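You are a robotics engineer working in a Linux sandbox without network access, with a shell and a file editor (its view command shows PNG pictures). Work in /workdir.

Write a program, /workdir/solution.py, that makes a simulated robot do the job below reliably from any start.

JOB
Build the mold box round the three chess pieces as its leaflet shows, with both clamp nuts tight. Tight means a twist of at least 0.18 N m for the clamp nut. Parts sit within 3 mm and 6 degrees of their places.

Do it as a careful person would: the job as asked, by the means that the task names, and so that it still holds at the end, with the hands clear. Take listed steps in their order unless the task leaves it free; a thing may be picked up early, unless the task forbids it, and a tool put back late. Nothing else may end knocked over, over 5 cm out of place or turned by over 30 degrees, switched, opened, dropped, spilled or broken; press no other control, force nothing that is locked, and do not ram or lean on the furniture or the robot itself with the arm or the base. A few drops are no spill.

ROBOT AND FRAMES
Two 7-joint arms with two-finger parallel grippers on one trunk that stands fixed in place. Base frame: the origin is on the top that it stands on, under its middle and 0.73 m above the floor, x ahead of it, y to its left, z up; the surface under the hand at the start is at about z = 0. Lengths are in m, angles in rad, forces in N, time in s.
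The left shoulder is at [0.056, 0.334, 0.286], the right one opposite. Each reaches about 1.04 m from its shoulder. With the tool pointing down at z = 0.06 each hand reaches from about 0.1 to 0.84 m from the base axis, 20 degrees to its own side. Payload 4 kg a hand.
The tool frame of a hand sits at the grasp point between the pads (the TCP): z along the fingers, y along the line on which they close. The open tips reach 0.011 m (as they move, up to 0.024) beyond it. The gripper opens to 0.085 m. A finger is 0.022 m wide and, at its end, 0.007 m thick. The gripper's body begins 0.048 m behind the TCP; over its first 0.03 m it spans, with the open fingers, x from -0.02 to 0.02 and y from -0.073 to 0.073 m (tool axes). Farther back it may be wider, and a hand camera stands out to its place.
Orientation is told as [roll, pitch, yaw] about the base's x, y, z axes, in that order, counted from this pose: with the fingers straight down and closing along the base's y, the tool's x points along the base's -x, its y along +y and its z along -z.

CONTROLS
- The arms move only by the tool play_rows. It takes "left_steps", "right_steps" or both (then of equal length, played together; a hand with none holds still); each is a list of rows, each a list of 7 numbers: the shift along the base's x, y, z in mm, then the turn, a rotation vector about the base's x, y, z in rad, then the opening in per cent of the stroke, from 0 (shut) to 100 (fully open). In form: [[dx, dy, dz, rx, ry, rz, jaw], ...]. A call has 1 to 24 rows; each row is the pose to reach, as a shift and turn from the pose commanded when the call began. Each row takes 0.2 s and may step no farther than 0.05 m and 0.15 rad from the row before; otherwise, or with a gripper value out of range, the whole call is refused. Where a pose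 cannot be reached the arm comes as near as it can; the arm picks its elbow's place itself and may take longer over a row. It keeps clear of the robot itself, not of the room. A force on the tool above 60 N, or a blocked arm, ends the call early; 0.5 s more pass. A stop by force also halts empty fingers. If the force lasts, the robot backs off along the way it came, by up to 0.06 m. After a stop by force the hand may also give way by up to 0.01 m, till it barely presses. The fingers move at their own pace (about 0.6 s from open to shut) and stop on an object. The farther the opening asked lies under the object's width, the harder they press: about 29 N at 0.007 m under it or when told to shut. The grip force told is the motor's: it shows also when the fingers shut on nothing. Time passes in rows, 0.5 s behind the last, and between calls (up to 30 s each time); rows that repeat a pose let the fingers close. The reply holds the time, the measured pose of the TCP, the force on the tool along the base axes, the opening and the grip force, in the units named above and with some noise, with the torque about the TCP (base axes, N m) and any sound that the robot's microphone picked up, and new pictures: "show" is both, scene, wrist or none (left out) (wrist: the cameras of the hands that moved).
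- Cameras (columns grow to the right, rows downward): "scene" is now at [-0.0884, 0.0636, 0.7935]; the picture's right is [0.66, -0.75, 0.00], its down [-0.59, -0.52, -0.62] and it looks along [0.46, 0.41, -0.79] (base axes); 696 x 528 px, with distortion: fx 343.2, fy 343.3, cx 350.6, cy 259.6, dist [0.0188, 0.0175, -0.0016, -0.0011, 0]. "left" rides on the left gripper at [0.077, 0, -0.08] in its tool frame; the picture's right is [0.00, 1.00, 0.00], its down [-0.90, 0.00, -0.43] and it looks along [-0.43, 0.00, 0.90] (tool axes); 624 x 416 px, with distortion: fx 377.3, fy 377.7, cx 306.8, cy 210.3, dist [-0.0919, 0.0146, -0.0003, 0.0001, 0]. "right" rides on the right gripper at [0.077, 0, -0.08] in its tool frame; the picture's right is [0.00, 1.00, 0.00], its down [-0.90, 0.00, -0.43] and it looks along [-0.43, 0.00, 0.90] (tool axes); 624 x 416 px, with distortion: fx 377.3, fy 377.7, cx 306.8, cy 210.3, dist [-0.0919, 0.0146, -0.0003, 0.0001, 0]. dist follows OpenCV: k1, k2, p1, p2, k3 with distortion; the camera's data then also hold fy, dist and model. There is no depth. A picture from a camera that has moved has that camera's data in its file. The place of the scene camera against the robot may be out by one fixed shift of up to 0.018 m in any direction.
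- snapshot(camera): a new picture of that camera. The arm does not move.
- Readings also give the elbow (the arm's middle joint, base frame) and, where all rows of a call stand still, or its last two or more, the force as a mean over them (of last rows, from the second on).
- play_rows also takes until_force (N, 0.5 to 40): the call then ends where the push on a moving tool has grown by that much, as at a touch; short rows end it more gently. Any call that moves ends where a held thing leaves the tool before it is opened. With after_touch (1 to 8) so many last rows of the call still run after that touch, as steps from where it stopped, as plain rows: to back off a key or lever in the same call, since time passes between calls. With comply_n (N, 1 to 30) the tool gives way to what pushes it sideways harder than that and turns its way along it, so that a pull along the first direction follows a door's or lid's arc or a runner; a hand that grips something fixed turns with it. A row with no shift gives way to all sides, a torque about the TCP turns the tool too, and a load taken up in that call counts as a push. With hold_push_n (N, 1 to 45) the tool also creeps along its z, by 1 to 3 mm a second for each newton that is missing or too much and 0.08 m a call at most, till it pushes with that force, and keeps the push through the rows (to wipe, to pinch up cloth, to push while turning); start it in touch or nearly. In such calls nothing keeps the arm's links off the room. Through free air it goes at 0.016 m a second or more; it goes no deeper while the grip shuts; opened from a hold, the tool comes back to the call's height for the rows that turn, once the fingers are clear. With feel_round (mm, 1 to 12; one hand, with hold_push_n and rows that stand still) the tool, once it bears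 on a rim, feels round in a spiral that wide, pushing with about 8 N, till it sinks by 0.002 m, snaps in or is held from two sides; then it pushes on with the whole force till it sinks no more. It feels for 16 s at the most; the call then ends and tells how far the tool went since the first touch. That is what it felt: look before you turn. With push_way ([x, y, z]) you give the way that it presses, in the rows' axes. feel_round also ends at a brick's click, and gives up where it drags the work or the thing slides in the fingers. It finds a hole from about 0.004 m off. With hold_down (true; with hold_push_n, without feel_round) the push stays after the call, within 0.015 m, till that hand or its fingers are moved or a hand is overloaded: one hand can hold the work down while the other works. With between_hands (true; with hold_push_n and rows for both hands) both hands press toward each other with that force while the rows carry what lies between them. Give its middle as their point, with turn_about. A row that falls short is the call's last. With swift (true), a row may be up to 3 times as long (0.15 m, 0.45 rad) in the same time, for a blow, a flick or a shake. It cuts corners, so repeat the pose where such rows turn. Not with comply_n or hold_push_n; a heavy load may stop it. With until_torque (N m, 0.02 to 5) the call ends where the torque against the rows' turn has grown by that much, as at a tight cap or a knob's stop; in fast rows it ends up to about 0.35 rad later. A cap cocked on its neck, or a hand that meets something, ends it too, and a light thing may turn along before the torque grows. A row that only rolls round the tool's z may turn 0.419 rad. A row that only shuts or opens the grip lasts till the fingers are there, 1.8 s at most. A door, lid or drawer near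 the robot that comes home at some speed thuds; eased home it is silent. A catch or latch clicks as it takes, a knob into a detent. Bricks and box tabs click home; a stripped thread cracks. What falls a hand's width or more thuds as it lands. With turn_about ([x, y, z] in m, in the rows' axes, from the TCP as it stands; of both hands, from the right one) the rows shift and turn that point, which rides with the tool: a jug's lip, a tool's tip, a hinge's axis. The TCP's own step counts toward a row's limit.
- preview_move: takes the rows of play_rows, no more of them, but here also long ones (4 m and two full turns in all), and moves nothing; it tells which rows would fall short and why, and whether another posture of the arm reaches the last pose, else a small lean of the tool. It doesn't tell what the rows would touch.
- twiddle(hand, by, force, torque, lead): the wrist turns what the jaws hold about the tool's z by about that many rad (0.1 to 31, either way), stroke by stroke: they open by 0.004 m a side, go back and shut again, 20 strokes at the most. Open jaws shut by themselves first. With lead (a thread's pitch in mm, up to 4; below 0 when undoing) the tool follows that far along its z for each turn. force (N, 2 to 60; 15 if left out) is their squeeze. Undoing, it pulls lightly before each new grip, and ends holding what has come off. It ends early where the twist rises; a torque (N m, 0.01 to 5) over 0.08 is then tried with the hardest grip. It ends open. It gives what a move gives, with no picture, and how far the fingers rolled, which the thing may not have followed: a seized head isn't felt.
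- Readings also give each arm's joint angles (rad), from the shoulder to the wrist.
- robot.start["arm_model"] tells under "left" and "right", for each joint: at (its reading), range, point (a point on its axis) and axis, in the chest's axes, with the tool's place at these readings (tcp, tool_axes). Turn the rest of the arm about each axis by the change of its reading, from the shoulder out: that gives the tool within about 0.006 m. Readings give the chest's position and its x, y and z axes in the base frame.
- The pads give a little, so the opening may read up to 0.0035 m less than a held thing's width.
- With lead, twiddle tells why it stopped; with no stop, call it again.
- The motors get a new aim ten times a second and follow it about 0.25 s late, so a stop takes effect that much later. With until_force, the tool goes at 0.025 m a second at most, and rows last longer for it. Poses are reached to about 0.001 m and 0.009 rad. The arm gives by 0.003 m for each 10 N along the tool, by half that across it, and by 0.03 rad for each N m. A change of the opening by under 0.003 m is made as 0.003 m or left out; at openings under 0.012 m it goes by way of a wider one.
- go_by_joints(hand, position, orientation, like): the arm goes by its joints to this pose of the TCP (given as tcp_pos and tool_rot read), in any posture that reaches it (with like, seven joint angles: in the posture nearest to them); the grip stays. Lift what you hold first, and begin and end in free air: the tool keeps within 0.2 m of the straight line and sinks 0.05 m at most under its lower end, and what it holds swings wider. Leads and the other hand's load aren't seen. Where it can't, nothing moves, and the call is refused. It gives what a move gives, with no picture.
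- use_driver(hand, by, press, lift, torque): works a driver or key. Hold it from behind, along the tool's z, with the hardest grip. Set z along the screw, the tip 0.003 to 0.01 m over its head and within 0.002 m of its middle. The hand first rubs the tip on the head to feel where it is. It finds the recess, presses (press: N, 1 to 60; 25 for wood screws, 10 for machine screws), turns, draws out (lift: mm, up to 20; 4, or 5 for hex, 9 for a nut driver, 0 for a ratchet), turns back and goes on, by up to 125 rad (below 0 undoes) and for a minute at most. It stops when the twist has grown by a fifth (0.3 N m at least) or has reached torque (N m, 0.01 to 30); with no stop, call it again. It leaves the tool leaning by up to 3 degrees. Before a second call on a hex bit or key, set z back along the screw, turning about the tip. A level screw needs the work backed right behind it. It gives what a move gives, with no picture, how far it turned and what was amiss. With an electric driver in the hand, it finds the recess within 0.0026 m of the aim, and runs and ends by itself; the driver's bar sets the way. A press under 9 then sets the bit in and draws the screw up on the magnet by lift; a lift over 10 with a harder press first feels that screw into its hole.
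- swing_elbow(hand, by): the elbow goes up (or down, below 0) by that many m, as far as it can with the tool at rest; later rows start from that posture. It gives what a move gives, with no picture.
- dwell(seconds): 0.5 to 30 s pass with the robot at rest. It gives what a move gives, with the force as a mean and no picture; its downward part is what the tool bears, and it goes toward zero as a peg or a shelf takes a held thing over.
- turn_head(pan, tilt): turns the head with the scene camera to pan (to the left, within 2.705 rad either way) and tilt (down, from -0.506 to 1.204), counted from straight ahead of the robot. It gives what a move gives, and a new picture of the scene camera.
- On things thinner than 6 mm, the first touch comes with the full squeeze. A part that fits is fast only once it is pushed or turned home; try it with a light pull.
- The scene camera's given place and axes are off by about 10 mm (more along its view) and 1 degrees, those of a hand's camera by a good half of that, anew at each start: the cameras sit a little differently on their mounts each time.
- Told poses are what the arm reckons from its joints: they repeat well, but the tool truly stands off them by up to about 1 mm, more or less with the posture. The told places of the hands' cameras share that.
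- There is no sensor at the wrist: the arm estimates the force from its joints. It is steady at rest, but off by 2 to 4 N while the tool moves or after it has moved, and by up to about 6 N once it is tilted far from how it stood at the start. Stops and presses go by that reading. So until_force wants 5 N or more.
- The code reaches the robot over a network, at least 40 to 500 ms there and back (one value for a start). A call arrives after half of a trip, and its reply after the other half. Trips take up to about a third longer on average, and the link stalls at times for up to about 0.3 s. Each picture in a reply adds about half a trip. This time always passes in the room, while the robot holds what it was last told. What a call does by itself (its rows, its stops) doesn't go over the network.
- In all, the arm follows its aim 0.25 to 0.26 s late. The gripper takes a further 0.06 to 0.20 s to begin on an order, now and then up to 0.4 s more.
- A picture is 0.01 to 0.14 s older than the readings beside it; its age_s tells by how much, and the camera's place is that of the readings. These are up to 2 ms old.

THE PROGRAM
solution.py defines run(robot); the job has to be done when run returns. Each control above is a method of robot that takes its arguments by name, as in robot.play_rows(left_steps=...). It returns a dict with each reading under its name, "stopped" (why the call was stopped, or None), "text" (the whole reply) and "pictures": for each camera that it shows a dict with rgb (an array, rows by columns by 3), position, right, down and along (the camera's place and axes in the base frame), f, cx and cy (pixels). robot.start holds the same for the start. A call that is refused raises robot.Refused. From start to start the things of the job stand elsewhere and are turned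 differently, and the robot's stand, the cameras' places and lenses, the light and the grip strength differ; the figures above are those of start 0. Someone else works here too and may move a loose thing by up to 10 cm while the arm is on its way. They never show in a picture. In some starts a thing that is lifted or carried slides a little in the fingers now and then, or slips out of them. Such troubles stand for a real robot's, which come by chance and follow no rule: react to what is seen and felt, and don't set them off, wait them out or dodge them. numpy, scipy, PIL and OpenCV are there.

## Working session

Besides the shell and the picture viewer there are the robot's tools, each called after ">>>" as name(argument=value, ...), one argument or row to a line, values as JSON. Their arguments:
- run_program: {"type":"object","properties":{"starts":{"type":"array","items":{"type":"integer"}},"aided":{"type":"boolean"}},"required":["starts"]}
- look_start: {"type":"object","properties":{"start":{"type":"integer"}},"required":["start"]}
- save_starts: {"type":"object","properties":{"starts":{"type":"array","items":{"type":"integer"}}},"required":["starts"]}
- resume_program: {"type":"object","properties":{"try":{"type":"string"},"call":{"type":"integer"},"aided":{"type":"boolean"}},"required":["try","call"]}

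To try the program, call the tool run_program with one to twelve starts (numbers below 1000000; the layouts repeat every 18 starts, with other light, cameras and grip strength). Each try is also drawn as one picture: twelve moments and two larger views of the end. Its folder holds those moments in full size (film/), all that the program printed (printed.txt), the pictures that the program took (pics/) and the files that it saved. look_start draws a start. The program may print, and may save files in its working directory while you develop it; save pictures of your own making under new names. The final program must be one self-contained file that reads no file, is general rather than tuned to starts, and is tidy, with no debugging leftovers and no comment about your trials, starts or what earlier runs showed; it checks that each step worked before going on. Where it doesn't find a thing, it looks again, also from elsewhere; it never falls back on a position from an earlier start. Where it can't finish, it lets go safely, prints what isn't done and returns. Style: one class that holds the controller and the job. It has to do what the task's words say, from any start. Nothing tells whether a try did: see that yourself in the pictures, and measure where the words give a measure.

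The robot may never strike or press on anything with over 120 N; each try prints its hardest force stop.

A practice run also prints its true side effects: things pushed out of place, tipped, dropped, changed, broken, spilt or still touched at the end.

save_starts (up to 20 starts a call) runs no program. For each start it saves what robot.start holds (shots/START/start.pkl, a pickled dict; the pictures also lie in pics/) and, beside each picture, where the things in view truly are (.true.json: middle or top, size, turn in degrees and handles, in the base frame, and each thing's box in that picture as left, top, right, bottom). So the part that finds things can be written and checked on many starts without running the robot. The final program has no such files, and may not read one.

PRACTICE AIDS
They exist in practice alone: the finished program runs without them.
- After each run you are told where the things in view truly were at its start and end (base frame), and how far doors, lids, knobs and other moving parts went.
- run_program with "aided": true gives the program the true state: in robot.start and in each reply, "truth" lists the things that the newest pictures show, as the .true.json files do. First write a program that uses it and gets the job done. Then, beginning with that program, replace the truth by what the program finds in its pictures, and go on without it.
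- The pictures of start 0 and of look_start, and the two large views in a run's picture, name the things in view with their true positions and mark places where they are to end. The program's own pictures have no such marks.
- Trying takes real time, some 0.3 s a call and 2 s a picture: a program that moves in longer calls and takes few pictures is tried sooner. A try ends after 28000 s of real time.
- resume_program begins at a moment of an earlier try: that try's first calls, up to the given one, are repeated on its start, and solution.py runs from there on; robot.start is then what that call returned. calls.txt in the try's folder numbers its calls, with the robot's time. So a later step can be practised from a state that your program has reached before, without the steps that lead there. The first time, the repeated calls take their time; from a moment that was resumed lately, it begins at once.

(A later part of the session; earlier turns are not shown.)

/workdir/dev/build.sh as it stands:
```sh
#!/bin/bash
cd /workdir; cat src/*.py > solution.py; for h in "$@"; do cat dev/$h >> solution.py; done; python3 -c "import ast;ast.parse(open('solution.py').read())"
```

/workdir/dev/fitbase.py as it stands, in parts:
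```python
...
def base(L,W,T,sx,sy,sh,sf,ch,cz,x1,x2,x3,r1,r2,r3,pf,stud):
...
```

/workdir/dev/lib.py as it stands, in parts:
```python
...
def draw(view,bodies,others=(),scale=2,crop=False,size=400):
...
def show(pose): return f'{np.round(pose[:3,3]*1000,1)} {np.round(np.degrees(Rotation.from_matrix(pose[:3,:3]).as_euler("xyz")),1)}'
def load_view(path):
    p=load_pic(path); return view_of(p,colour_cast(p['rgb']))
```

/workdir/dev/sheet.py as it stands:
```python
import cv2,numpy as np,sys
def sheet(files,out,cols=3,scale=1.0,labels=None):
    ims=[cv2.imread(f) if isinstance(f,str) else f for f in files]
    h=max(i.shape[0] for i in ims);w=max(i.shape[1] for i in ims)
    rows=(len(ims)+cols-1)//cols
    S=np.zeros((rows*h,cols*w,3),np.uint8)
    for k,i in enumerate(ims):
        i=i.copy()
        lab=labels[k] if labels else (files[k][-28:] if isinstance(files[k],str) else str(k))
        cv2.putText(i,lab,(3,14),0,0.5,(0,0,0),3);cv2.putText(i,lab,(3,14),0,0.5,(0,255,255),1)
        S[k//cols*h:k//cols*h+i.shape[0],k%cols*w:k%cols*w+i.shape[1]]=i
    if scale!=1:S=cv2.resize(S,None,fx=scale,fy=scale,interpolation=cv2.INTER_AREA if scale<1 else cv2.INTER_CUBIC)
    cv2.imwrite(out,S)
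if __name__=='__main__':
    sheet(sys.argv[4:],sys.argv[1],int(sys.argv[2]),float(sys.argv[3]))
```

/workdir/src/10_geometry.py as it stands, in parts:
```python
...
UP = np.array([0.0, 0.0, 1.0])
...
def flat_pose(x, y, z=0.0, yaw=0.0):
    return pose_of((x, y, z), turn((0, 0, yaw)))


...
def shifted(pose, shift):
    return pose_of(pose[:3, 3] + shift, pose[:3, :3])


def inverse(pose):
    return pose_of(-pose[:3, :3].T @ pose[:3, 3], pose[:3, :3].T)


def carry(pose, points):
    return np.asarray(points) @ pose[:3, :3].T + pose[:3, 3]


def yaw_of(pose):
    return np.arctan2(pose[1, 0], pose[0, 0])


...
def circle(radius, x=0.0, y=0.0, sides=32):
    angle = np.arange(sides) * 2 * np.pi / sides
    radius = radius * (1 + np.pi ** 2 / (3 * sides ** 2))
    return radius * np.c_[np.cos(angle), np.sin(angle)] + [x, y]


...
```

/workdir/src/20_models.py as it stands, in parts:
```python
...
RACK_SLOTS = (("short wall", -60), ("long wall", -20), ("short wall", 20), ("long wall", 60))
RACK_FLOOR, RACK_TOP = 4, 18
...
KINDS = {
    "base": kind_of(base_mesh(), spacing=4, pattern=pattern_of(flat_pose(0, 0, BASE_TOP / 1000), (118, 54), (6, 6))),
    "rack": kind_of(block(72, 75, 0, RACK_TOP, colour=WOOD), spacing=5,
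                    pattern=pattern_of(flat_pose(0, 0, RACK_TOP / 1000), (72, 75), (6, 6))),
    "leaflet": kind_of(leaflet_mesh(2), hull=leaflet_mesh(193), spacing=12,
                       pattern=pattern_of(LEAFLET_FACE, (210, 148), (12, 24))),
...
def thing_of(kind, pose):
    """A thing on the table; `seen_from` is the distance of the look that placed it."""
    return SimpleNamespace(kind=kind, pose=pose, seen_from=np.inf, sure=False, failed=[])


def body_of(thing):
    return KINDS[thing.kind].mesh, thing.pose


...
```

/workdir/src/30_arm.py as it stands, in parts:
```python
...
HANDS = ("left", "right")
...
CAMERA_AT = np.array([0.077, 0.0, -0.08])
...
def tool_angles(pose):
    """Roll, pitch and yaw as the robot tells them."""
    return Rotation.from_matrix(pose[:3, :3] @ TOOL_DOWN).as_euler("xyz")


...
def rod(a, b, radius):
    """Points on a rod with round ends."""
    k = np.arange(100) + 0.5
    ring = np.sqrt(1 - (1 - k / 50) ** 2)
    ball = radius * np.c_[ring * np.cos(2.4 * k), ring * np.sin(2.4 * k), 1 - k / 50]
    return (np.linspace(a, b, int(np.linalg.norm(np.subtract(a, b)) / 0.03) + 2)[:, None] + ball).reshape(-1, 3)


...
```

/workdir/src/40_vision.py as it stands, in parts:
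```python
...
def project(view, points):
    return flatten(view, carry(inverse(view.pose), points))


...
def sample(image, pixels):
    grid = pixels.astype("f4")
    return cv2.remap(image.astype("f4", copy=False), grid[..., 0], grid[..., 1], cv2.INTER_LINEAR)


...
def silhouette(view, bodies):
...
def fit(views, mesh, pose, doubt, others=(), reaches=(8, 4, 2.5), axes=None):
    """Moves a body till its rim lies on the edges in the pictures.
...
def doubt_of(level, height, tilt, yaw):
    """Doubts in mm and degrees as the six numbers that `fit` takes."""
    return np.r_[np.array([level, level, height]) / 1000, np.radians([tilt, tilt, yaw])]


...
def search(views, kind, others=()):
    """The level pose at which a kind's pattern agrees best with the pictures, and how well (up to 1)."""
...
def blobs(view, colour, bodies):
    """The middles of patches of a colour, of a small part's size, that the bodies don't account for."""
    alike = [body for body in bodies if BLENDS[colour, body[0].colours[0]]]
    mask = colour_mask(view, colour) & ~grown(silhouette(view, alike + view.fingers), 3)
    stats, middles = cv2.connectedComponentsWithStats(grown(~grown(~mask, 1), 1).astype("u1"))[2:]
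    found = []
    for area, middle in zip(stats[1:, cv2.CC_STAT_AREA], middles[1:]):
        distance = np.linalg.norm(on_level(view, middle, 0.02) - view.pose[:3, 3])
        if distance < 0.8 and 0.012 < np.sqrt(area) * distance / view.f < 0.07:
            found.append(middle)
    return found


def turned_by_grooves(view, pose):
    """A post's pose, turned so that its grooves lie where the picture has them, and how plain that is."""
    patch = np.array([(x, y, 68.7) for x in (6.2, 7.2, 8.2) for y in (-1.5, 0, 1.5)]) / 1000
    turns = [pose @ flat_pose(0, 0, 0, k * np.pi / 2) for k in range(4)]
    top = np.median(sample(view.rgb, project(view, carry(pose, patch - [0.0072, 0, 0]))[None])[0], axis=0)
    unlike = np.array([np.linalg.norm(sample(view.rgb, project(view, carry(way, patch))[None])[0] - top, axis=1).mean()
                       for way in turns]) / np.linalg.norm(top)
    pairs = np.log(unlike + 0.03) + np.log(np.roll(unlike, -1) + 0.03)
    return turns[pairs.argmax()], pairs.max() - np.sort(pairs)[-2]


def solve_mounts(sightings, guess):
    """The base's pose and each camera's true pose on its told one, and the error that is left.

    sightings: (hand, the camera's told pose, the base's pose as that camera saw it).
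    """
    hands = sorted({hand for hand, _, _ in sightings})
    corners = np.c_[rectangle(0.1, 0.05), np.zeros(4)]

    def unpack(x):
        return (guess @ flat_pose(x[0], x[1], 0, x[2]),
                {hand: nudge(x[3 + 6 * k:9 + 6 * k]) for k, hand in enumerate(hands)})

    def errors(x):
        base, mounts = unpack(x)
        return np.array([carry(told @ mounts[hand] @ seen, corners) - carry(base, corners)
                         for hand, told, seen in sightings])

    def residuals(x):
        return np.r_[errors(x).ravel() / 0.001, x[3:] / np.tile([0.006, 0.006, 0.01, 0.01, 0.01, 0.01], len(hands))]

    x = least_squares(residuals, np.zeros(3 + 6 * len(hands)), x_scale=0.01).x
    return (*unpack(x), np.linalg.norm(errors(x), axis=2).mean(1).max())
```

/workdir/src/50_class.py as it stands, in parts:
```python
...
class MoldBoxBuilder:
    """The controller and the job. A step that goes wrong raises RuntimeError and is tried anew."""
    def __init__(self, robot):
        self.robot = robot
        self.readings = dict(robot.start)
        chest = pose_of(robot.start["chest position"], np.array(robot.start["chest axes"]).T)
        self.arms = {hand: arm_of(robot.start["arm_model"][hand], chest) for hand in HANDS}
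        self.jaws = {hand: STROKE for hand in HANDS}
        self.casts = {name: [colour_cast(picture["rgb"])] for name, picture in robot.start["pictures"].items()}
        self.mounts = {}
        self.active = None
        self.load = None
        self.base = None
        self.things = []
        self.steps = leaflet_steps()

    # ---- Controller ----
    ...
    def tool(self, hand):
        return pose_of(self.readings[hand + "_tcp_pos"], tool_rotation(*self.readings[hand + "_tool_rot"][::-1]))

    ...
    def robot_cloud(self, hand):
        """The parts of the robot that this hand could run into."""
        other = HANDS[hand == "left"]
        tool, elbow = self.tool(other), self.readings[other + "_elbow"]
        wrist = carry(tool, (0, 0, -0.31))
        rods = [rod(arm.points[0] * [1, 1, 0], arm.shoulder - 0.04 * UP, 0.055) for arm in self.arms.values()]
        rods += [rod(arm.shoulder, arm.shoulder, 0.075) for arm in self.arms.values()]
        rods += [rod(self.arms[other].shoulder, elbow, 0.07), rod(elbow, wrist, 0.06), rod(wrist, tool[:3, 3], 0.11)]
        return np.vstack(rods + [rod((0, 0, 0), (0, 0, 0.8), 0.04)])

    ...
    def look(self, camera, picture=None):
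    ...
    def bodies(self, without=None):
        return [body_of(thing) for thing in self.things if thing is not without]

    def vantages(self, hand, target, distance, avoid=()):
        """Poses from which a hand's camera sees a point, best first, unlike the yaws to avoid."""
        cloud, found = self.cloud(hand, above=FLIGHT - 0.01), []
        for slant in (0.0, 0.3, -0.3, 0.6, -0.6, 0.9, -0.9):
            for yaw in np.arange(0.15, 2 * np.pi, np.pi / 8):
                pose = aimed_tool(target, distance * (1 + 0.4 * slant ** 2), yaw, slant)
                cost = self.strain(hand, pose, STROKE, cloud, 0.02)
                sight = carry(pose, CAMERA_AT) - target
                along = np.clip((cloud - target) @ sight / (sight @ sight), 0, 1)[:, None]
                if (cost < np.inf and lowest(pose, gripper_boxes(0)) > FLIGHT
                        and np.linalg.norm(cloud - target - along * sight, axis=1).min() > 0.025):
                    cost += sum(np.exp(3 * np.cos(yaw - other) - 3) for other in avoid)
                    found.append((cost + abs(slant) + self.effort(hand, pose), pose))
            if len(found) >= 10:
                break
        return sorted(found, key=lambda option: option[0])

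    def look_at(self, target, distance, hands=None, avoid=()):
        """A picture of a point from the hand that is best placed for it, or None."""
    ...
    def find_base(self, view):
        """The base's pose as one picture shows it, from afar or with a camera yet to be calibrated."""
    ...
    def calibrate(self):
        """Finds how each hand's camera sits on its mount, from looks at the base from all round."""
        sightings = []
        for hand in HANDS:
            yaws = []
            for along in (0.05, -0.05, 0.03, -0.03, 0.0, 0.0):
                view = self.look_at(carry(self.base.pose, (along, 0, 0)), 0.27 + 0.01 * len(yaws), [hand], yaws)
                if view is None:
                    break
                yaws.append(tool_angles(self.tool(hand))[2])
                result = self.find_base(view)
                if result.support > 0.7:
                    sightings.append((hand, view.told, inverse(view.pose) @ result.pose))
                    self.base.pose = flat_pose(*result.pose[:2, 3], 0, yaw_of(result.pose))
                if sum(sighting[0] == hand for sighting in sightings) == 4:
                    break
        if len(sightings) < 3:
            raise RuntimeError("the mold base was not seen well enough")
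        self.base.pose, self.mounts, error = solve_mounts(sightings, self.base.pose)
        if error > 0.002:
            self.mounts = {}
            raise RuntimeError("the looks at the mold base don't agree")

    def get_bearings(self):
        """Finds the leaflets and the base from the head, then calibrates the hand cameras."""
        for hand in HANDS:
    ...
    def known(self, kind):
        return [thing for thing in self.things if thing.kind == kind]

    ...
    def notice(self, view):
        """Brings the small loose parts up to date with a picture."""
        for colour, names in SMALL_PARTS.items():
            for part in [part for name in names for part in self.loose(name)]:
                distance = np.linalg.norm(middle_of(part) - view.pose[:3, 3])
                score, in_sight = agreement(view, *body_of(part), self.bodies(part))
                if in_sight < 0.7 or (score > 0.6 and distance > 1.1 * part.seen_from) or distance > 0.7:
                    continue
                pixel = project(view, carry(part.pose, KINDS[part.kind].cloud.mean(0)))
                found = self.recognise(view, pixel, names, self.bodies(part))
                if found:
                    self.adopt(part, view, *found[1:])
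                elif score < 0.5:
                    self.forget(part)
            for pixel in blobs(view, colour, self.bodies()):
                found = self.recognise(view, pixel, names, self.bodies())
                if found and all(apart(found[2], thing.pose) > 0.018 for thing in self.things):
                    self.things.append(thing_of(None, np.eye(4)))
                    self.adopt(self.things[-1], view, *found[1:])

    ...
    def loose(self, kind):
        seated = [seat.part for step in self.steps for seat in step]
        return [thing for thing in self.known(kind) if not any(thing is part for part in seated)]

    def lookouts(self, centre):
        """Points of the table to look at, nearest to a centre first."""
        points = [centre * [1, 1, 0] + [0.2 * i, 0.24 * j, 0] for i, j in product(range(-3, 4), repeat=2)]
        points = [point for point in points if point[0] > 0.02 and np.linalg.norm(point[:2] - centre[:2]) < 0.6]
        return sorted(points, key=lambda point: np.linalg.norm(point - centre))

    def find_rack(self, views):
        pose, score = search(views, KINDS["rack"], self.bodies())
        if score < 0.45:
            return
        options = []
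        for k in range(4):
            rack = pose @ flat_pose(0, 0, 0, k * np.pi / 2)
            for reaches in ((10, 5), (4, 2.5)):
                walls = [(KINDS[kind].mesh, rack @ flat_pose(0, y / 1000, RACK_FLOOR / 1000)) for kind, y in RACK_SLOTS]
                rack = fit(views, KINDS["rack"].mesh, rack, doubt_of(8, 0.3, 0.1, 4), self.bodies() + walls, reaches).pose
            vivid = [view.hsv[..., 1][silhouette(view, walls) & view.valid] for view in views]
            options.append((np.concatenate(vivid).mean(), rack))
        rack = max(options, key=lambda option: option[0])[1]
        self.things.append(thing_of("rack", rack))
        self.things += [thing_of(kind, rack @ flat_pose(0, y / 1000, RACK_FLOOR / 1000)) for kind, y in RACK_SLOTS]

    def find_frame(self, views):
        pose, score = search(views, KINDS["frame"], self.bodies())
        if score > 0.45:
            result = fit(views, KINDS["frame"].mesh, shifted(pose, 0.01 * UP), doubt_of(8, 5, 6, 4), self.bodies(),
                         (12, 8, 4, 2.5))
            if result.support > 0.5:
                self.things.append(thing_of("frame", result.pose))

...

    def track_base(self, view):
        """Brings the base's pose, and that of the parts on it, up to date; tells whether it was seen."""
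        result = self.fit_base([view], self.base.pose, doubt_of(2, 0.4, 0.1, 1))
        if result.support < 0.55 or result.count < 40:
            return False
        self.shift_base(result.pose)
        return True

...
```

```bash
cd /workdir/dev && cat > t4.py <<'EOF'
from lib import *
start=pickle.load(open('../shots/7/start.pkl','rb'))
J=MoldBoxBuilder(SimpleNamespace(start=start))
log=pickle.load(open('../runs/004_start7/geo.pkl','rb'))
J.things=[thing_of('leaflet',flat_pose(0.4965,0.002,0,np.radians(-88)))]
J.base=thing_of('base',flat_pose(0.37,0.01,0,1.4)); J.things.append(J.base)
sight=[]
for r in log[:4]:
    J.readings.update(r); t=time.time(); v=J.look('left',r['pictures']['left']); res=J.find_base(v)
    print(show(res.pose),res.support,res.count,res.miss,time.time()-t); sight.append(('left',v.told,inverse(v.pose)@res.pose)); g=res.pose
b,m,e=solve_mounts(sight,flat_pose(*g[:2,3],0,yaw_of(g))); print(show(b),show(m['left']),e)
J.base.pose=b;J.mounts=m
ims=[]
for k in (0,2,3,10,11,14,15,17,18,21,22):
    r=log[k];J.readings.update(r); t=time.time(); v=J.look('left',r['pictures']['left'])
    if not J.known('frame'): J.find_frame([v])
    if not J.known('rack'): J.find_rack([v])
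    t1=time.time();J.notice(v); print(k,round(t1-t,2),round(time.time()-t1,2),[(x.kind,show(x.pose),bool(x.sure)) for x in J.things[2:]])
    ims.append(draw(v,J.bodies(),J.bodies()[:0],scale=1))
sheet(ims,'../v/a.png',3,0.95)
EOF
python t4.py
```

```text
[378.2   9.2  13.1] [   0.7    0.1 -100.5] 1.0 495 0.14045018053984681 0.3582139015197754
[383.9  15.4  13.1] [   0.1    0.4 -100.5] 0.9910112359550561 445 0.1737315534712128 0.32360005378723145
[378.4  21.4  13.2] [  -0.8   -0.  -100.5] 0.9919191919191919 495 0.14136460283198427 0.3027458190917969
[383.7  15.1  13.4] [  -0.5    0.3 -100.5] 1.0 468 0.1272983413204731 0.3016679286956787
[377.8  15.4   0. ] [   0.     0.  -100.4] [ 6.3 -2.7 12.6] [ 0.4 -0.1 -0.1] 0.0005242675478066372
0 0.34 0.11 [('post', '[ 305.3 -138.6   -0. ] [  0.   -0.  139.9]', False), ('pawn', '[ 355.5 -143.9   -0.1] [-0. -0.  0.]', False)]
2 0.38 0.55 [('post', '[ 305.9 -138.5   -0. ] [   0.    -0.  -131.2]', False), ('pawn', '[ 356.  -144.    -0.1] [-0.  0. -0.]', False), ('frame', '[230.5  30.4  10.1] [-0.6  0.1 89.9]', False), ('post', '[ 218.9 -113.1   -0. ] [ 0.  -0.  90.7]', False), ('rook', '[ 154.1 -150.8   -0. ] [0. 0. 0.]', False)]
3 0.23 0.71 [('post', '[ 305.9 -138.5   -0. ] [   0.    -0.  -131.2]', False), ('pawn', '[ 356.  -144.    -0.1] [-0.  0. -0.]', False), ('frame', '[230.5  30.4  10.1] [-0.6  0.1 89.9]', False), ('post', '[ 218.1 -113.1   -0. ] [ 0.   0.  90.6]', False), ('rook', '[ 154.1 -150.8   -0. ] [0. 0. 0.]', False), ('rack', '[372.4 234.4  -1.1] [  0.1   0.1 -90. ]', False), ('short wall', '[312.4 234.4   2.9] [  0.1   0.1 -90. ]', False), ('long wall', '[352.4 234.4   2.9] [  0.1   0.1 -90. ]', False), ('short wall', '[392.4 234.4   3. ] [  0.1   0.1 -90. ]', False), ('long wall', '[432.4 234.4   3. ] [  0.1   0.1 -90.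 ]', False), ('nut', '[104.5 -13.9  -0. ] [ 0. -0. -0.]', False), ('nut', '[234.5 295.8  -0. ] [ 0.  0. -0.]', False), ('nut', '[418.6 356.3   0. ] [-0. -0.  0.]', False)]
10 0.02 0.46 [('post', '[ 305.4 -139.6   -0. ] [   0.     0.  -130.6]', True), ('pawn', '[ 355.4 -145.1   -0.1] [-0. -0.  0.]', True), ('frame', '[230.5  30.4  10.1] [-0.6  0.1 89.9]', False), ('post', '[ 218.1 -113.1   -0. ] [ 0.   0.  90.6]', False), ('rook', '[ 154.1 -150.8   -0. ] [0. 0. 0.]', False), ('rack', '[372.4 234.4  -1.1] [  0.1   0.1 -90. ]', False), ('short wall', '[312.4 234.4   2.9] [  0.1   0.1 -90. ]', False), ('long wall', '[352.4 234.4   2.9] [  0.1   0.1 -90. ]', False), ('short wall', '[392.4 234.4   3. ] [  0.1   0.1 -90. ]', False), ('long wall', '[432.4 234.4   3. ] [  0.1   0.1 -90. ]', False), ('nut', '[104.5 -13.9  -0. ] [ 0. -0. -0.]', False), ('nut', '[234.5 295.8  -0. ] [ 0.  0. -0.]', False), ('nut', '[418.6 356.3   0. ] [-0. -0.  0.]', False), ('post', '[ 282.3 -240.     0. ] [  0.   -0.  125.1]', False)]
11 0.02 0.38 [('post', '[ 305.3 -139.4   -0. ] [   0.     0.  -130.7]', True), ('pawn', '[ 355.5 -144.6   -0.1] [ 0. -0. -0.]', True), ('frame', '[230.5  30.4  10.1] [-0.6  0.1 89.9]', False), ('post', '[ 218.9 -113.8   -0.1] [ 0.  -0.  90.9]', True), ('rook', '[ 154.1 -150.8   -0. ] [0. 0. 0.]', False), ('rack', '[372.4 234.4  -1.1] [  0.1   0.1 -90. ]', False), ('short wall', '[312.4 234.4   2.9] [  0.1   0.1 -90. ]', False), ('long wall', '[352.4 234.4   2.9] [  0.1   0.1 -90. ]', False), ('short wall', '[392.4 234.4   3. ] [  0.1   0.1 -90. ]', False), ('long wall', '[432.4 234.4   3. ] [  0.1   0.1 -90. ]', False), ('nut', '[104.5 -13.9  -0. ] [ 0. -0. -0.]', False), ('nut', '[234.5 295.8  -0. ] [ 0.  0. -0.]', False), ('nut', '[418.6 356.3   0. ] [-0. -0.  0.]',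 False), ('post', '[ 282.3 -240.     0. ] [  0.   -0.  125.1]', False)]
14 0.02 0.28 [('post', '[ 305.3 -139.4   -0. ] [   0.     0.  -130.7]', True), ('pawn', '[ 355.5 -144.6   -0.1] [ 0. -0. -0.]', True), ('frame', '[230.5  30.4  10.1] [-0.6  0.1 89.9]', False), ('post', '[ 217.8 -114.3   -0.1] [-0.   0.  90.9]', True), ('rook', '[ 155.8 -150.8   -0.1] [-0. -0. -0.]', True), ('rack', '[372.4 234.4  -1.1] [  0.1   0.1 -90. ]', False), ('short wall', '[312.4 234.4   2.9] [  0.1   0.1 -90. ]', False), ('long wall', '[352.4 234.4   2.9] [  0.1   0.1 -90. ]', False), ('short wall', '[392.4 234.4   3. ] [  0.1   0.1 -90. ]', False), ('long wall', '[432.4 234.4   3. ] [  0.1   0.1 -90. ]', False), ('nut', '[104.5 -13.9  -0. ] [ 0. -0. -0.]', False), ('nut', '[234.5 295.8  -0. ] [ 0.  0. -0.]', False), ('nut', '[418.6 356.3   0. ] [-0. -0.  0.]', False), ('post', '[ 282.3 -240.     0. ] [  0.   -0.  125.1]', False), ('post', '[ 194.7 -234.1   -0. ] [ 0.   0.  -7.8]', False)]
15 0.02 0.8 [('post', '[ 306.2 -139.9   -0.5] [   0.1   -0.  -131. ]', True), ('pawn', '[ 356.4 -145.4   -0.5] [-0. -0.  0.]', True), ('frame', '[230.5  30.4  10.1] [-0.6  0.1 89.9]', False), ('post', '[ 217.8 -114.3   -0.1] [-0.   0.  90.9]', True), ('rook', '[ 155.8 -150.8   -0.1] [-0. -0. -0.]', True), ('rack', '[372.4 234.4  -1.1] [  0.1   0.1 -90. ]', False), ('short wall', '[312.4 234.4   2.9] [  0.1   0.1 -90. ]', False), ('long wall', '[352.4 234.4   2.9] [  0.1   0.1 -90. ]', False), ('short wall', '[392.4 234.4   3. ] [  0.1   0.1 -90. ]', False), ('long wall', '[432.4 234.4   3. ] [  0.1   0.1 -90. ]', False), ('nut', '[104.5 -13.9  -0. ] [ 0. -0. -0.]', False), ('nut', '[234.5 295.8  -0. ] [ 0.  0. -0.]', False), ('nut', '[418.6 356.3   0. ] [-0. -0.  0.]', False), ('post', '[ 283.3 -238.3   -0.3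] [-0.  -0.  39.9]', True), ('post', '[ 194.7 -234.1   -0. ] [ 0.   0.  -7.8]', False), ('bishop', '[ 416.7 -311.3   -0.3] [-0. -0.  0.]', False)]
17 0.02 0.05 [('post', '[ 306.2 -139.9   -0.5] [   0.1   -0.  -131. ]', True), ('pawn', '[ 356.4 -145.4   -0.5] [-0. -0.  0.]', True), ('frame', '[230.5  30.4  10.1] [-0.6  0.1 89.9]', False), ('post', '[ 217.8 -114.3   -0.1] [-0.   0.  90.9]', True), ('rook', '[ 155.8 -150.8   -0.1] [-0. -0. -0.]', True), ('rack', '[372.4 234.4  -1.1] [  0.1   0.1 -90. ]', False), ('short wall', '[312.4 234.4   2.9] [  0.1   0.1 -90. ]', False), ('long wall', '[352.4 234.4   2.9] [  0.1   0.1 -90. ]', False), ('short wall', '[392.4 234.4   3. ] [  0.1   0.1 -90. ]', False), ('long wall', '[432.4 234.4   3. ] [  0.1   0.1 -90. ]', False), ('nut', '[104.5 -13.9  -0. ] [ 0. -0. -0.]', False), ('nut', '[234.5 295.8  -0. ] [ 0.  0. -0.]', False), ('nut', '[418.6 356.3   0. ] [-0. -0.  0.]', False), ('post', '[ 283.3 -238.3   -0.3] [-0.  -0.  39.9]', True), ('post', '[ 194.7 -234.1   -0. ] [ 0.   0.  -7.8]', False), ('bishop', '[ 416.7 -311.3   -0.3] [-0. -0.  0.]', False)]
18 0.02 0.15 [('post', '[ 306.2 -139.9   -0.5] [   0.1   -0.  -131. ]', True), ('pawn', '[ 356.4 -145.4   -0.5] [-0. -0.  0.]', True), ('frame', '[230.5  30.4  10.1] [-0.6  0.1 89.9]', False), ('post', '[ 217.8 -114.3   -0.1] [-0.   0.  90.9]', True), ('rook', '[ 155.8 -150.8   -0.1] [-0. -0. -0.]', True), ('rack', '[372.4 234.4  -1.1] [  0.1   0.1 -90. ]', False), ('short wall', '[312.4 234.4   2.9] [  0.1   0.1 -90. ]', False), ('long wall', '[352.4 234.4   2.9] [  0.1   0.1 -90. ]', False), ('short wall', '[392.4 234.4   3. ] [  0.1   0.1 -90. ]', False), ('long wall', '[432.4 234.4   3. ] [  0.1   0.1 -90. ]', False), ('nut', '[106.4 -15.3  -0.1] [ 0. -0.  0.]', False), ('nut',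 '[234.5 295.8  -0. ] [ 0.  0. -0.]', False), ('nut', '[418.6 356.3   0. ] [-0. -0.  0.]', False), ('post', '[ 283.3 -238.3   -0.3] [-0.  -0.  39.9]', True), ('post', '[ 194.7 -234.1   -0. ] [ 0.   0.  -7.8]', False), ('bishop', '[ 416.7 -311.3   -0.3] [-0. -0.  0.]', False)]
21 0.02 0.35 [('post', '[ 306.2 -139.9   -0.5] [   0.1   -0.  -131. ]', True), ('pawn', '[ 356.4 -145.4   -0.5] [-0. -0.  0.]', True), ('frame', '[230.5  30.4  10.1] [-0.6  0.1 89.9]', False), ('post', '[ 217.8 -114.3   -0.1] [-0.   0.  90.9]', True), ('rook', '[ 155.8 -150.8   -0.1] [-0. -0. -0.]', True), ('rack', '[372.4 234.4  -1.1] [  0.1   0.1 -90. ]', False), ('short wall', '[312.4 234.4   2.9] [  0.1   0.1 -90. ]', False), ('long wall', '[352.4 234.4   2.9] [  0.1   0.1 -90. ]', False), ('short wall', '[392.4 234.4   3. ] [  0.1   0.1 -90. ]', False), ('long wall', '[432.4 234.4   3. ] [  0.1   0.1 -90. ]', False), ('nut', '[106.5 -15.3  -0.1] [ 0. -0.  0.]', False), ('nut', '[234.5 295.8  -0. ] [ 0.  0. -0.]', False), ('nut', '[418.6 356.3   0. ] [-0. -0.  0.]', False), ('post', '[ 283.3 -238.3   -0.3] [-0.  -0.  39.9]', True), ('post', '[ 194.7 -234.1   -0. ] [ 0.   0.  -7.8]', False), ('bishop', '[ 416.7 -311.3   -0.3] [-0. -0.  0.]', False)]
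22 0.02 0.15 [('post', '[ 306.2 -139.9   -0.5] [   0.1   -0.  -131. ]', True), ('pawn', '[ 356.4 -145.4   -0.5] [-0. -0.  0.]', True), ('frame', '[230.5  30.4  10.1] [-0.6  0.1 89.9]', False), ('post', '[ 217.8 -114.3   -0.1] [-0.   0.  90.9]', True), ('rook', '[ 155.8 -150.8   -0.1] [-0. -0. -0.]', True), ('rack', '[372.4 234.4  -1.1] [  0.1   0.1 -90. ]', False), ('short wall', '[312.4 234.4   2.9] [  0.1   0.1 -90. ]', False), ('long wall', '[352.4 234.4   2.9] [  0.1   0.1 -90. ]', False), ('short wall', '[392.4 234.4   3. ] [  0.1   0.1 -90. ]', False), ('long wall', '[432.4 234.4   3. ] [  0.1   0.1 -90. ]', False), ('nut', '[105.8 -15.1  -0. ] [-0.  0. -0.]', True), ('nut', '[234.5 295.8  -0. ] [ 0.  0. -0.]', False), ('nut', '[418.6 356.3   0. ] [-0. -0.  0.]', False), ('post', '[ 283.3 -238.3   -0.3] [-0.  -0.  39.9]', True), ('post', '[ 194.7 -234.1   -0. ] [ 0.   0.  -7.8]', False), ('bishop', '[ 416.7 -311.3   -0.3] [-0. -0.  0.]', False)]<string>:748: RuntimeWarning: divide by zero encountered in divide
<string>:748: RuntimeWarning: invalid value encountered in divide
```

View /workdir/v/a.png

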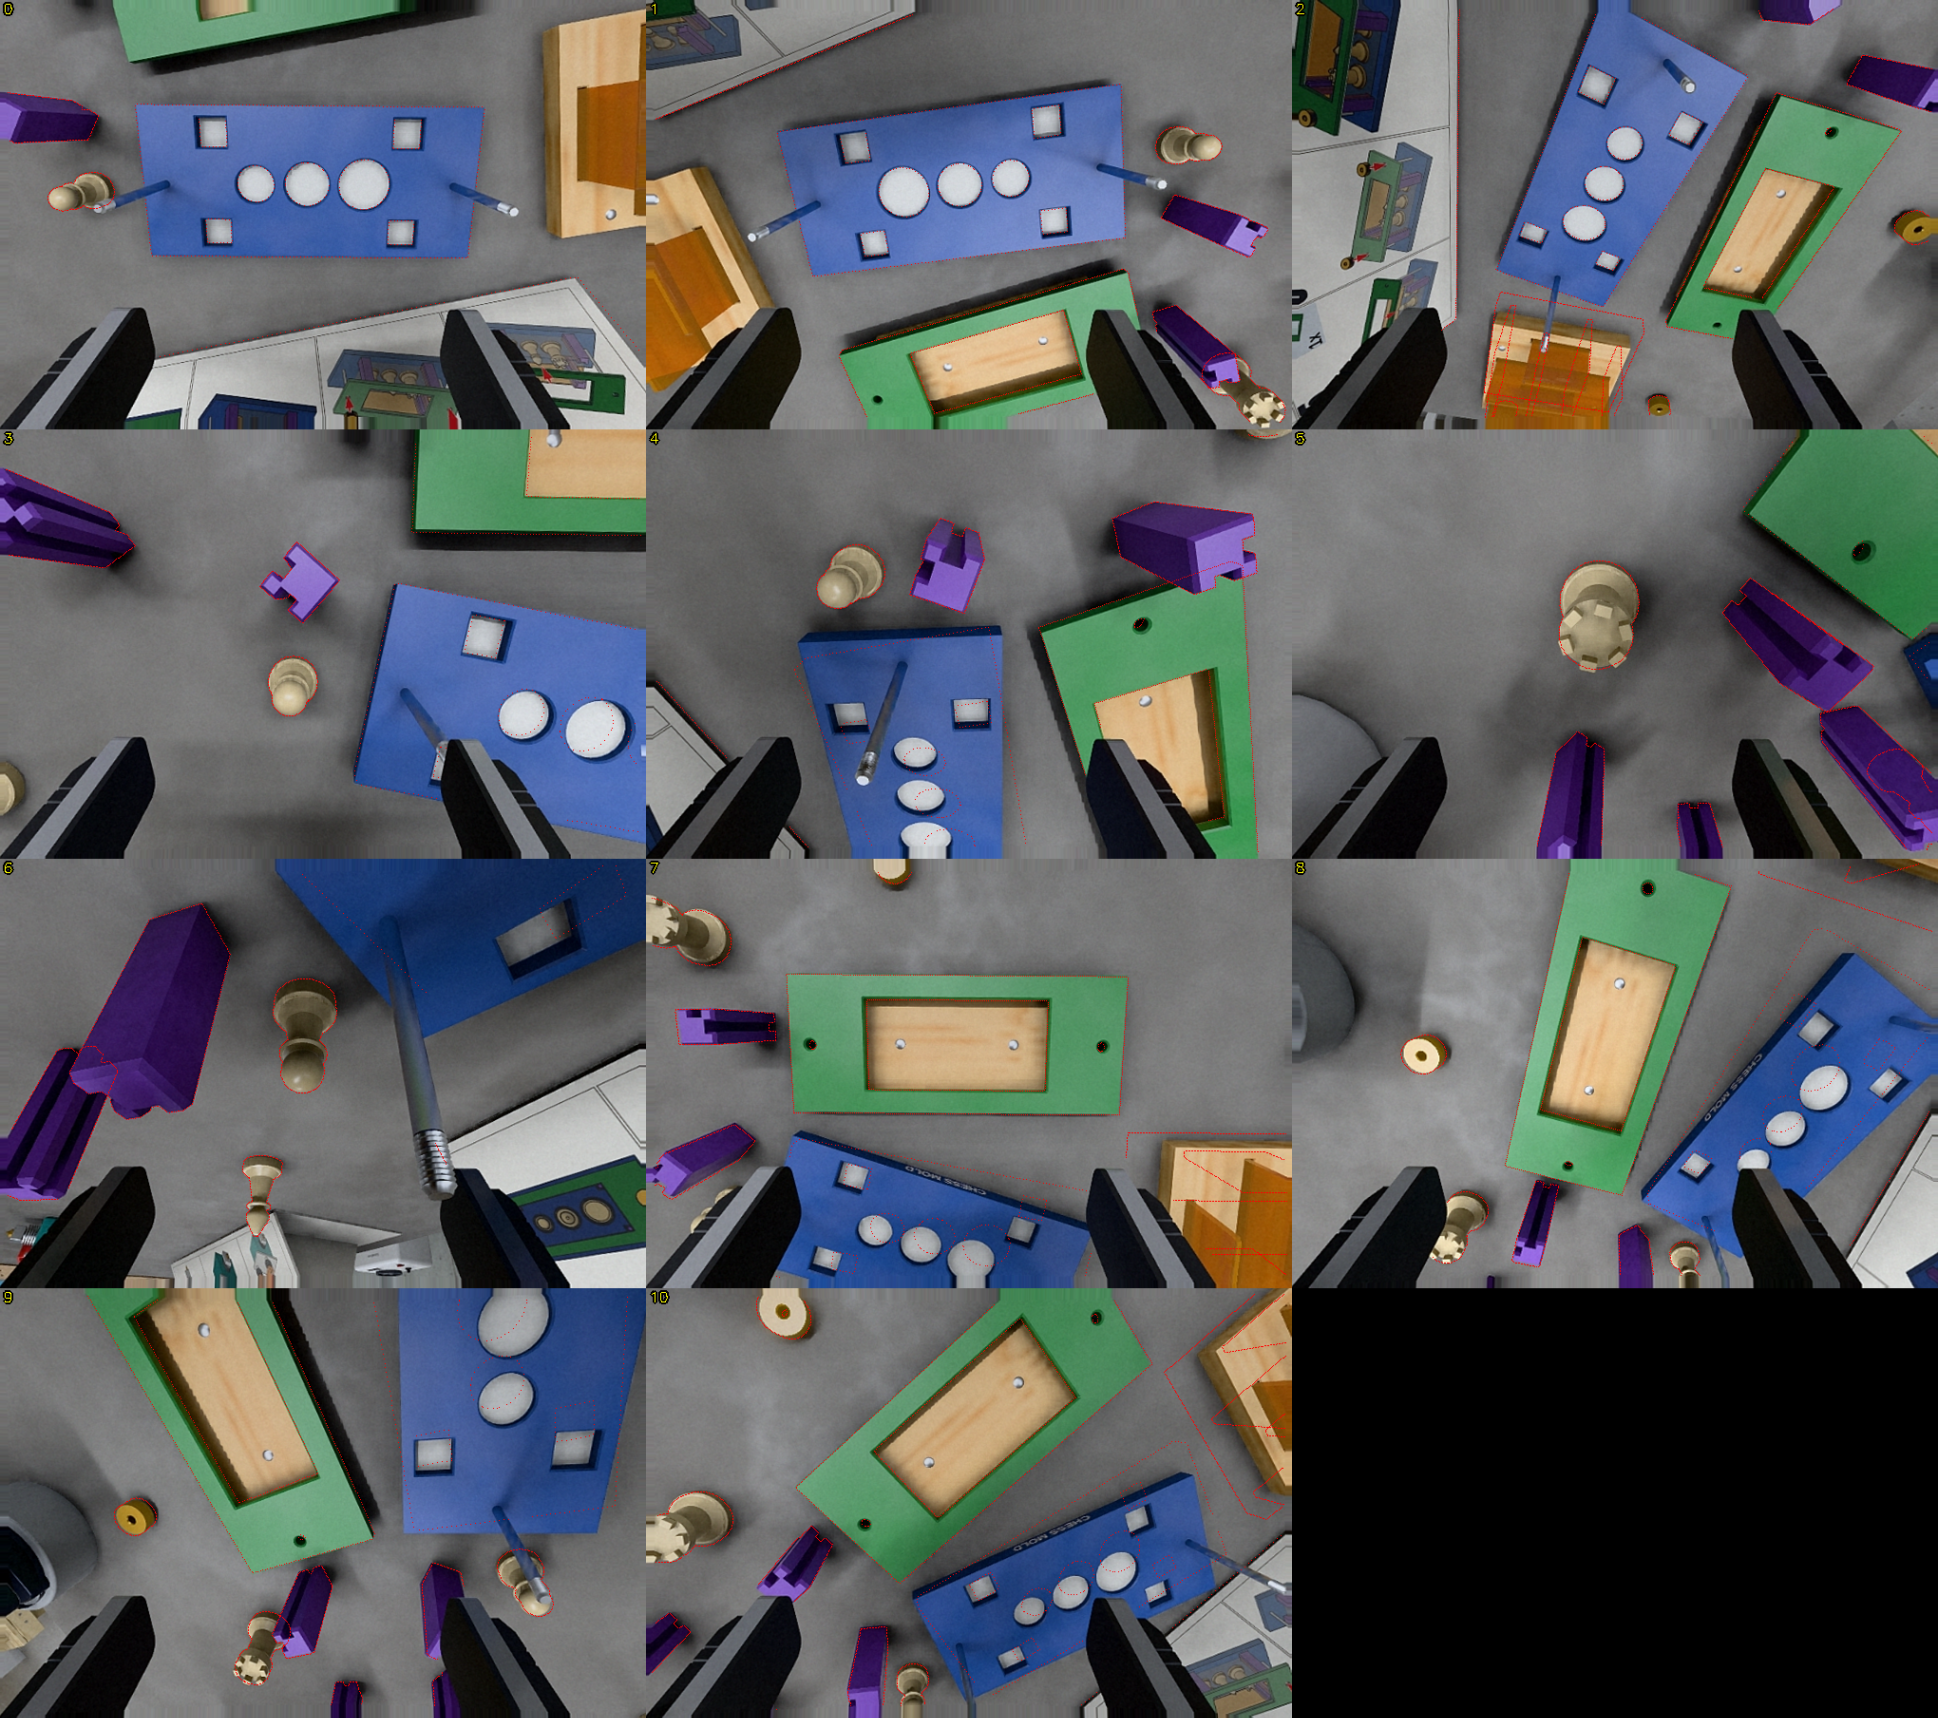

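```bash
cd /workdir/dev && cat > t5.py <<'EOF'
from lib import *
ims=[]
for s in (1,4,3,9,11,15):
    v=load_view(f'../shots/{s}/pics/000_scene.png'); print(s,show(v.pose),v.f)
    c=project(v,np.array([0,0,0.1])); sc=3
    im=cv2.warpAffine(np.clip(v.rgb[...,::-1],0,255).astype('u1'),np.array([[sc,0,250-c[0]*sc],[0,sc,250-c[1]*sc]]),(500,500),flags=cv2.INTER_CUBIC)
    for z,col in ((0,(0,0,255)),(0.1,(0,255,0)),(0.2,(255,0,0)),(0.3,(0,255,255))):
        for x in (0,0.05,0.1):
            p=(project(v,np.array([x,0,z]))-c)*sc+250; cv2.circle(im,tuple(p.astype(int)),3,col,-1)
    ims.append(im)
sheet(ims,'../v/a.png',3,1)
EOF
python t5.py
```

```text
1 [-96.  48. 778.] [-151.9   -0.   -53.2] 265.2
4 [-114.3   72.1  782.6] [-148.7   -0.   -32.4] 329.7
3 [-98.   52.5 779. ] [-151.2    0.   -49.8] 338.4
9 [-84.4  -3.1 774.6] [-154.4    0.   -92.4] 267.7
11 [-94.1 -16.4 769.2] [-158.8   -0.  -104.1] 266.5
15 [-74.9  -7.6 782.7] [-148.6   -0.   -95.1] 354.2
```

View /workdir/v/a.png

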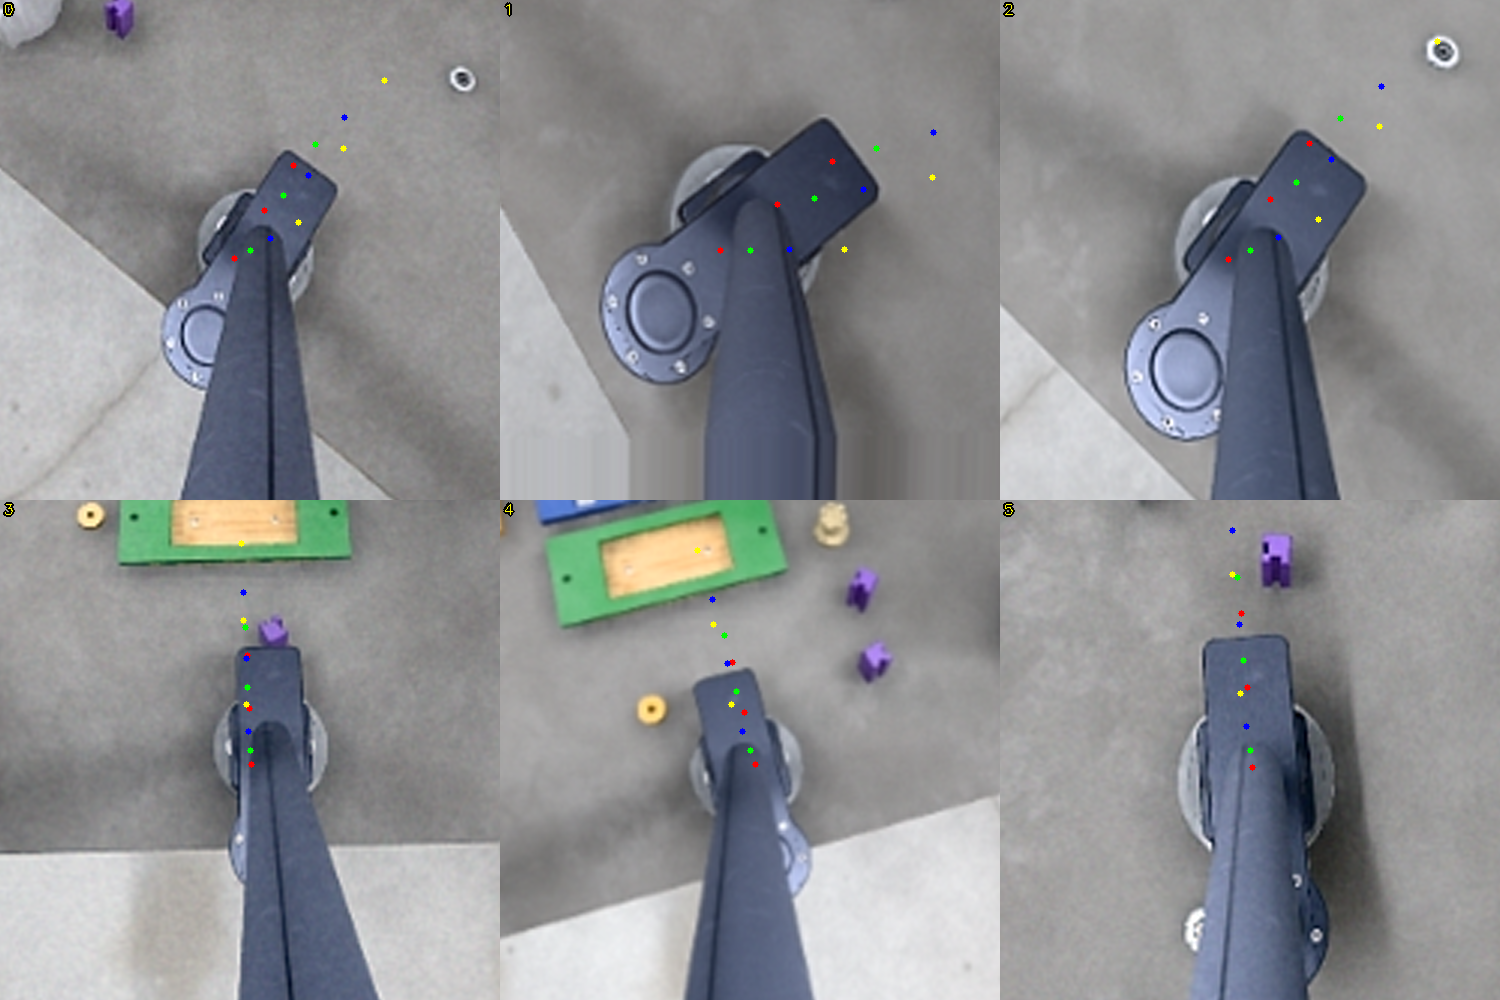

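```bash
cd /workdir && python - <<'EOF'
p='src/50_class.py'; s=open(p).read()
s=s.replace('''np.vstack(rods + [rod((0, 0, 0), (0, 0, 0.8), 0.04)])''','''np.vstack(rods + [rod((0, 0, 0), (0, 0, 0.3), 0.055), rod((-0.05, 0, 0.3), (-0.05, 0, 0.8), 0.04)])''')
s=s.replace('''(cloud - target) @ sight / (sight @ sight), 0, 1)''','''(cloud - target) @ sight / (sight @ sight), 0, 1)''')
a=s.index('    def find_rack'); b=s.index('    def track_base')
s=s[:a]+'''    def locate(self, name, views):
        """Finds the rack or the frame roughly in some pictures, then measures it from two sides."""
        kind = KINDS[name]
        pose, score = search(views, kind, self.bodies())
        if score < 0.3:
            return
        views, yaws = [], []
        for _ in range(2):
            view = self.look_at(pose[:3, 3], 0.33, avoid=yaws)
            if view is not None:
                views.append(view)
                yaws.append(tool_angles(self.tool(view.camera))[2])
        pose, score = search(views, kind, self.bodies()) if views else (None, 0)
        if score > 0.4:
            self.things += (fit_rack if name == "rack" else fit_frame)(views, pose, self.bodies())
        self.album += views

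    def survey(self):
        """Looks over the table round the base till all the kit is found."""
        for name in ("frame", "rack"):
            self.locate(name, self.overview + self.album)
        for view in self.album:
            self.notice(view)
        for target in self.lookouts(self.base.pose[:3, 3])[1:]:
            if all(len(self.known(seat.kind)) >= sum(other.kind == seat.kind for other in step)
                   for step in self.steps for seat in step):
                break
            self.scan(target, 0.42)
        for leaflet in self.known("leaflet"):
            result = fit(self.album, *body_of(leaflet), doubt_of(20, 0.5, 0.3, 4), self.bodies(leaflet), (24, 12, 6, 3))
            if result.support > 0.35:
                leaflet.pose = result.pose

    def scan(self, target, distance, avoid=()):
        """Looks at a point of the table for whatever is still missing."""
        view = self.look_at(target, distance, avoid=avoid)
        if view is not None:
            self.album.append(view)
            for name in ("frame", "rack"):
                if not self.known(name) and not (self.load and self.load.kind == name):
                    self.locate(name, [view])
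            self.notice(view)

    def seek(self, kind, centre):
        """Looks for a part, near where it was first, then farther off and from other sides."""
        for distance in (0.36, 0.3):
            for target in self.lookouts(centre):
                self.scan(target, distance, [tool_angles(self.tool(self.active))[2]] if self.active else [])
                if self.loose(kind):
                    return
        raise RuntimeError(f"no {kind} was found")

'''+s[b:]
s=s.replace('''        sightings = []
        for hand in HANDS:''','''        sightings, self.album = [], []
        for hand in HANDS:''')
s=s.replace('''                    sightings.append((hand, view.told''','''                    self.album.append(view)
                    sightings.append((hand, view.told''')
s=s.replace('''            raise RuntimeError("the looks at the mold base don't agree")
''','''            raise RuntimeError("the looks at the mold base don't agree")
        for view in self.album:
            view.pose = view.told @ self.mounts[view.camera]
''')
s=s.replace('''        self.things = []
        self.steps''','''        self.things = []
        self.overview, self.album = [], []
        self.steps''')
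s=s.replace('''sight = carry(pose, CAMERA_AT) - target''','''sight = carry(pose, CAMERA_AT) - target''')
s=s.replace("or distance > 0.7:","or distance > 0.6:")
open(p,'w').write(s)
p='src/40_vision.py'; s=open(p).read()
s=s.replace("if distance < 0.8 and","if distance < 0.6 and")
s=s.replace('''    top = np.median(sample(view.rgb, project(view, carry(pose, patch - [0.0072, 0, 0]))[None])[0], axis=0)
''','''    top = np.median(sample(view.rgb, project(view, carry(pose, patch - [0.0072, 0, 0]))[None])[0], axis=0)
''').replace("/ np.linalg.norm(top)\n","/ (np.linalg.norm(top) + 1)\n")
s=s.replace('''def solve_mounts(''','''def fit_rack(views, pose, others):
    """The rack and the walls in it, or nothing. Of its four ways round, one has the walls on the vivid orange."""
    options = []
    for k in range(4):
        rack = pose @ flat_pose(0, 0, 0, k * np.pi / 2)
        for reaches in ((10, 5), (4, 2.5)):
            walls = [thing_of(kind, rack @ flat_pose(0, y / 1000, RACK_FLOOR / 1000)) for kind, y in RACK_SLOTS]
            bodies = [body_of(wall) for wall in walls]
            result = fit(views, KINDS["rack"].mesh, rack, doubt_of(8, 0.3, 0.1, 4), others + bodies, reaches)
            rack = result.pose
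        vivid = np.concatenate([view.hsv[..., 1][silhouette(view, bodies) & view.valid] for view in views])
        if result.support > 0.5 and len(vivid):
            options.append((vivid.mean(), [thing_of("rack", rack)] + walls))
    return max(options, key=lambda option: option[0], default=(0, []))[1]


def fit_frame(views, pose, others):
    result = fit(views, KINDS["frame"].mesh, shifted(pose, 0.01 * UP), doubt_of(8, 5, 6, 4), others, (12, 8, 4, 2.5))
    return [thing_of("frame", result.pose)] if result.support > 0.5 else []


def solve_mounts(''')
open(p,'w').write(s)
EOF
dev/build.sh hook.py
```

```text
(no output)
```

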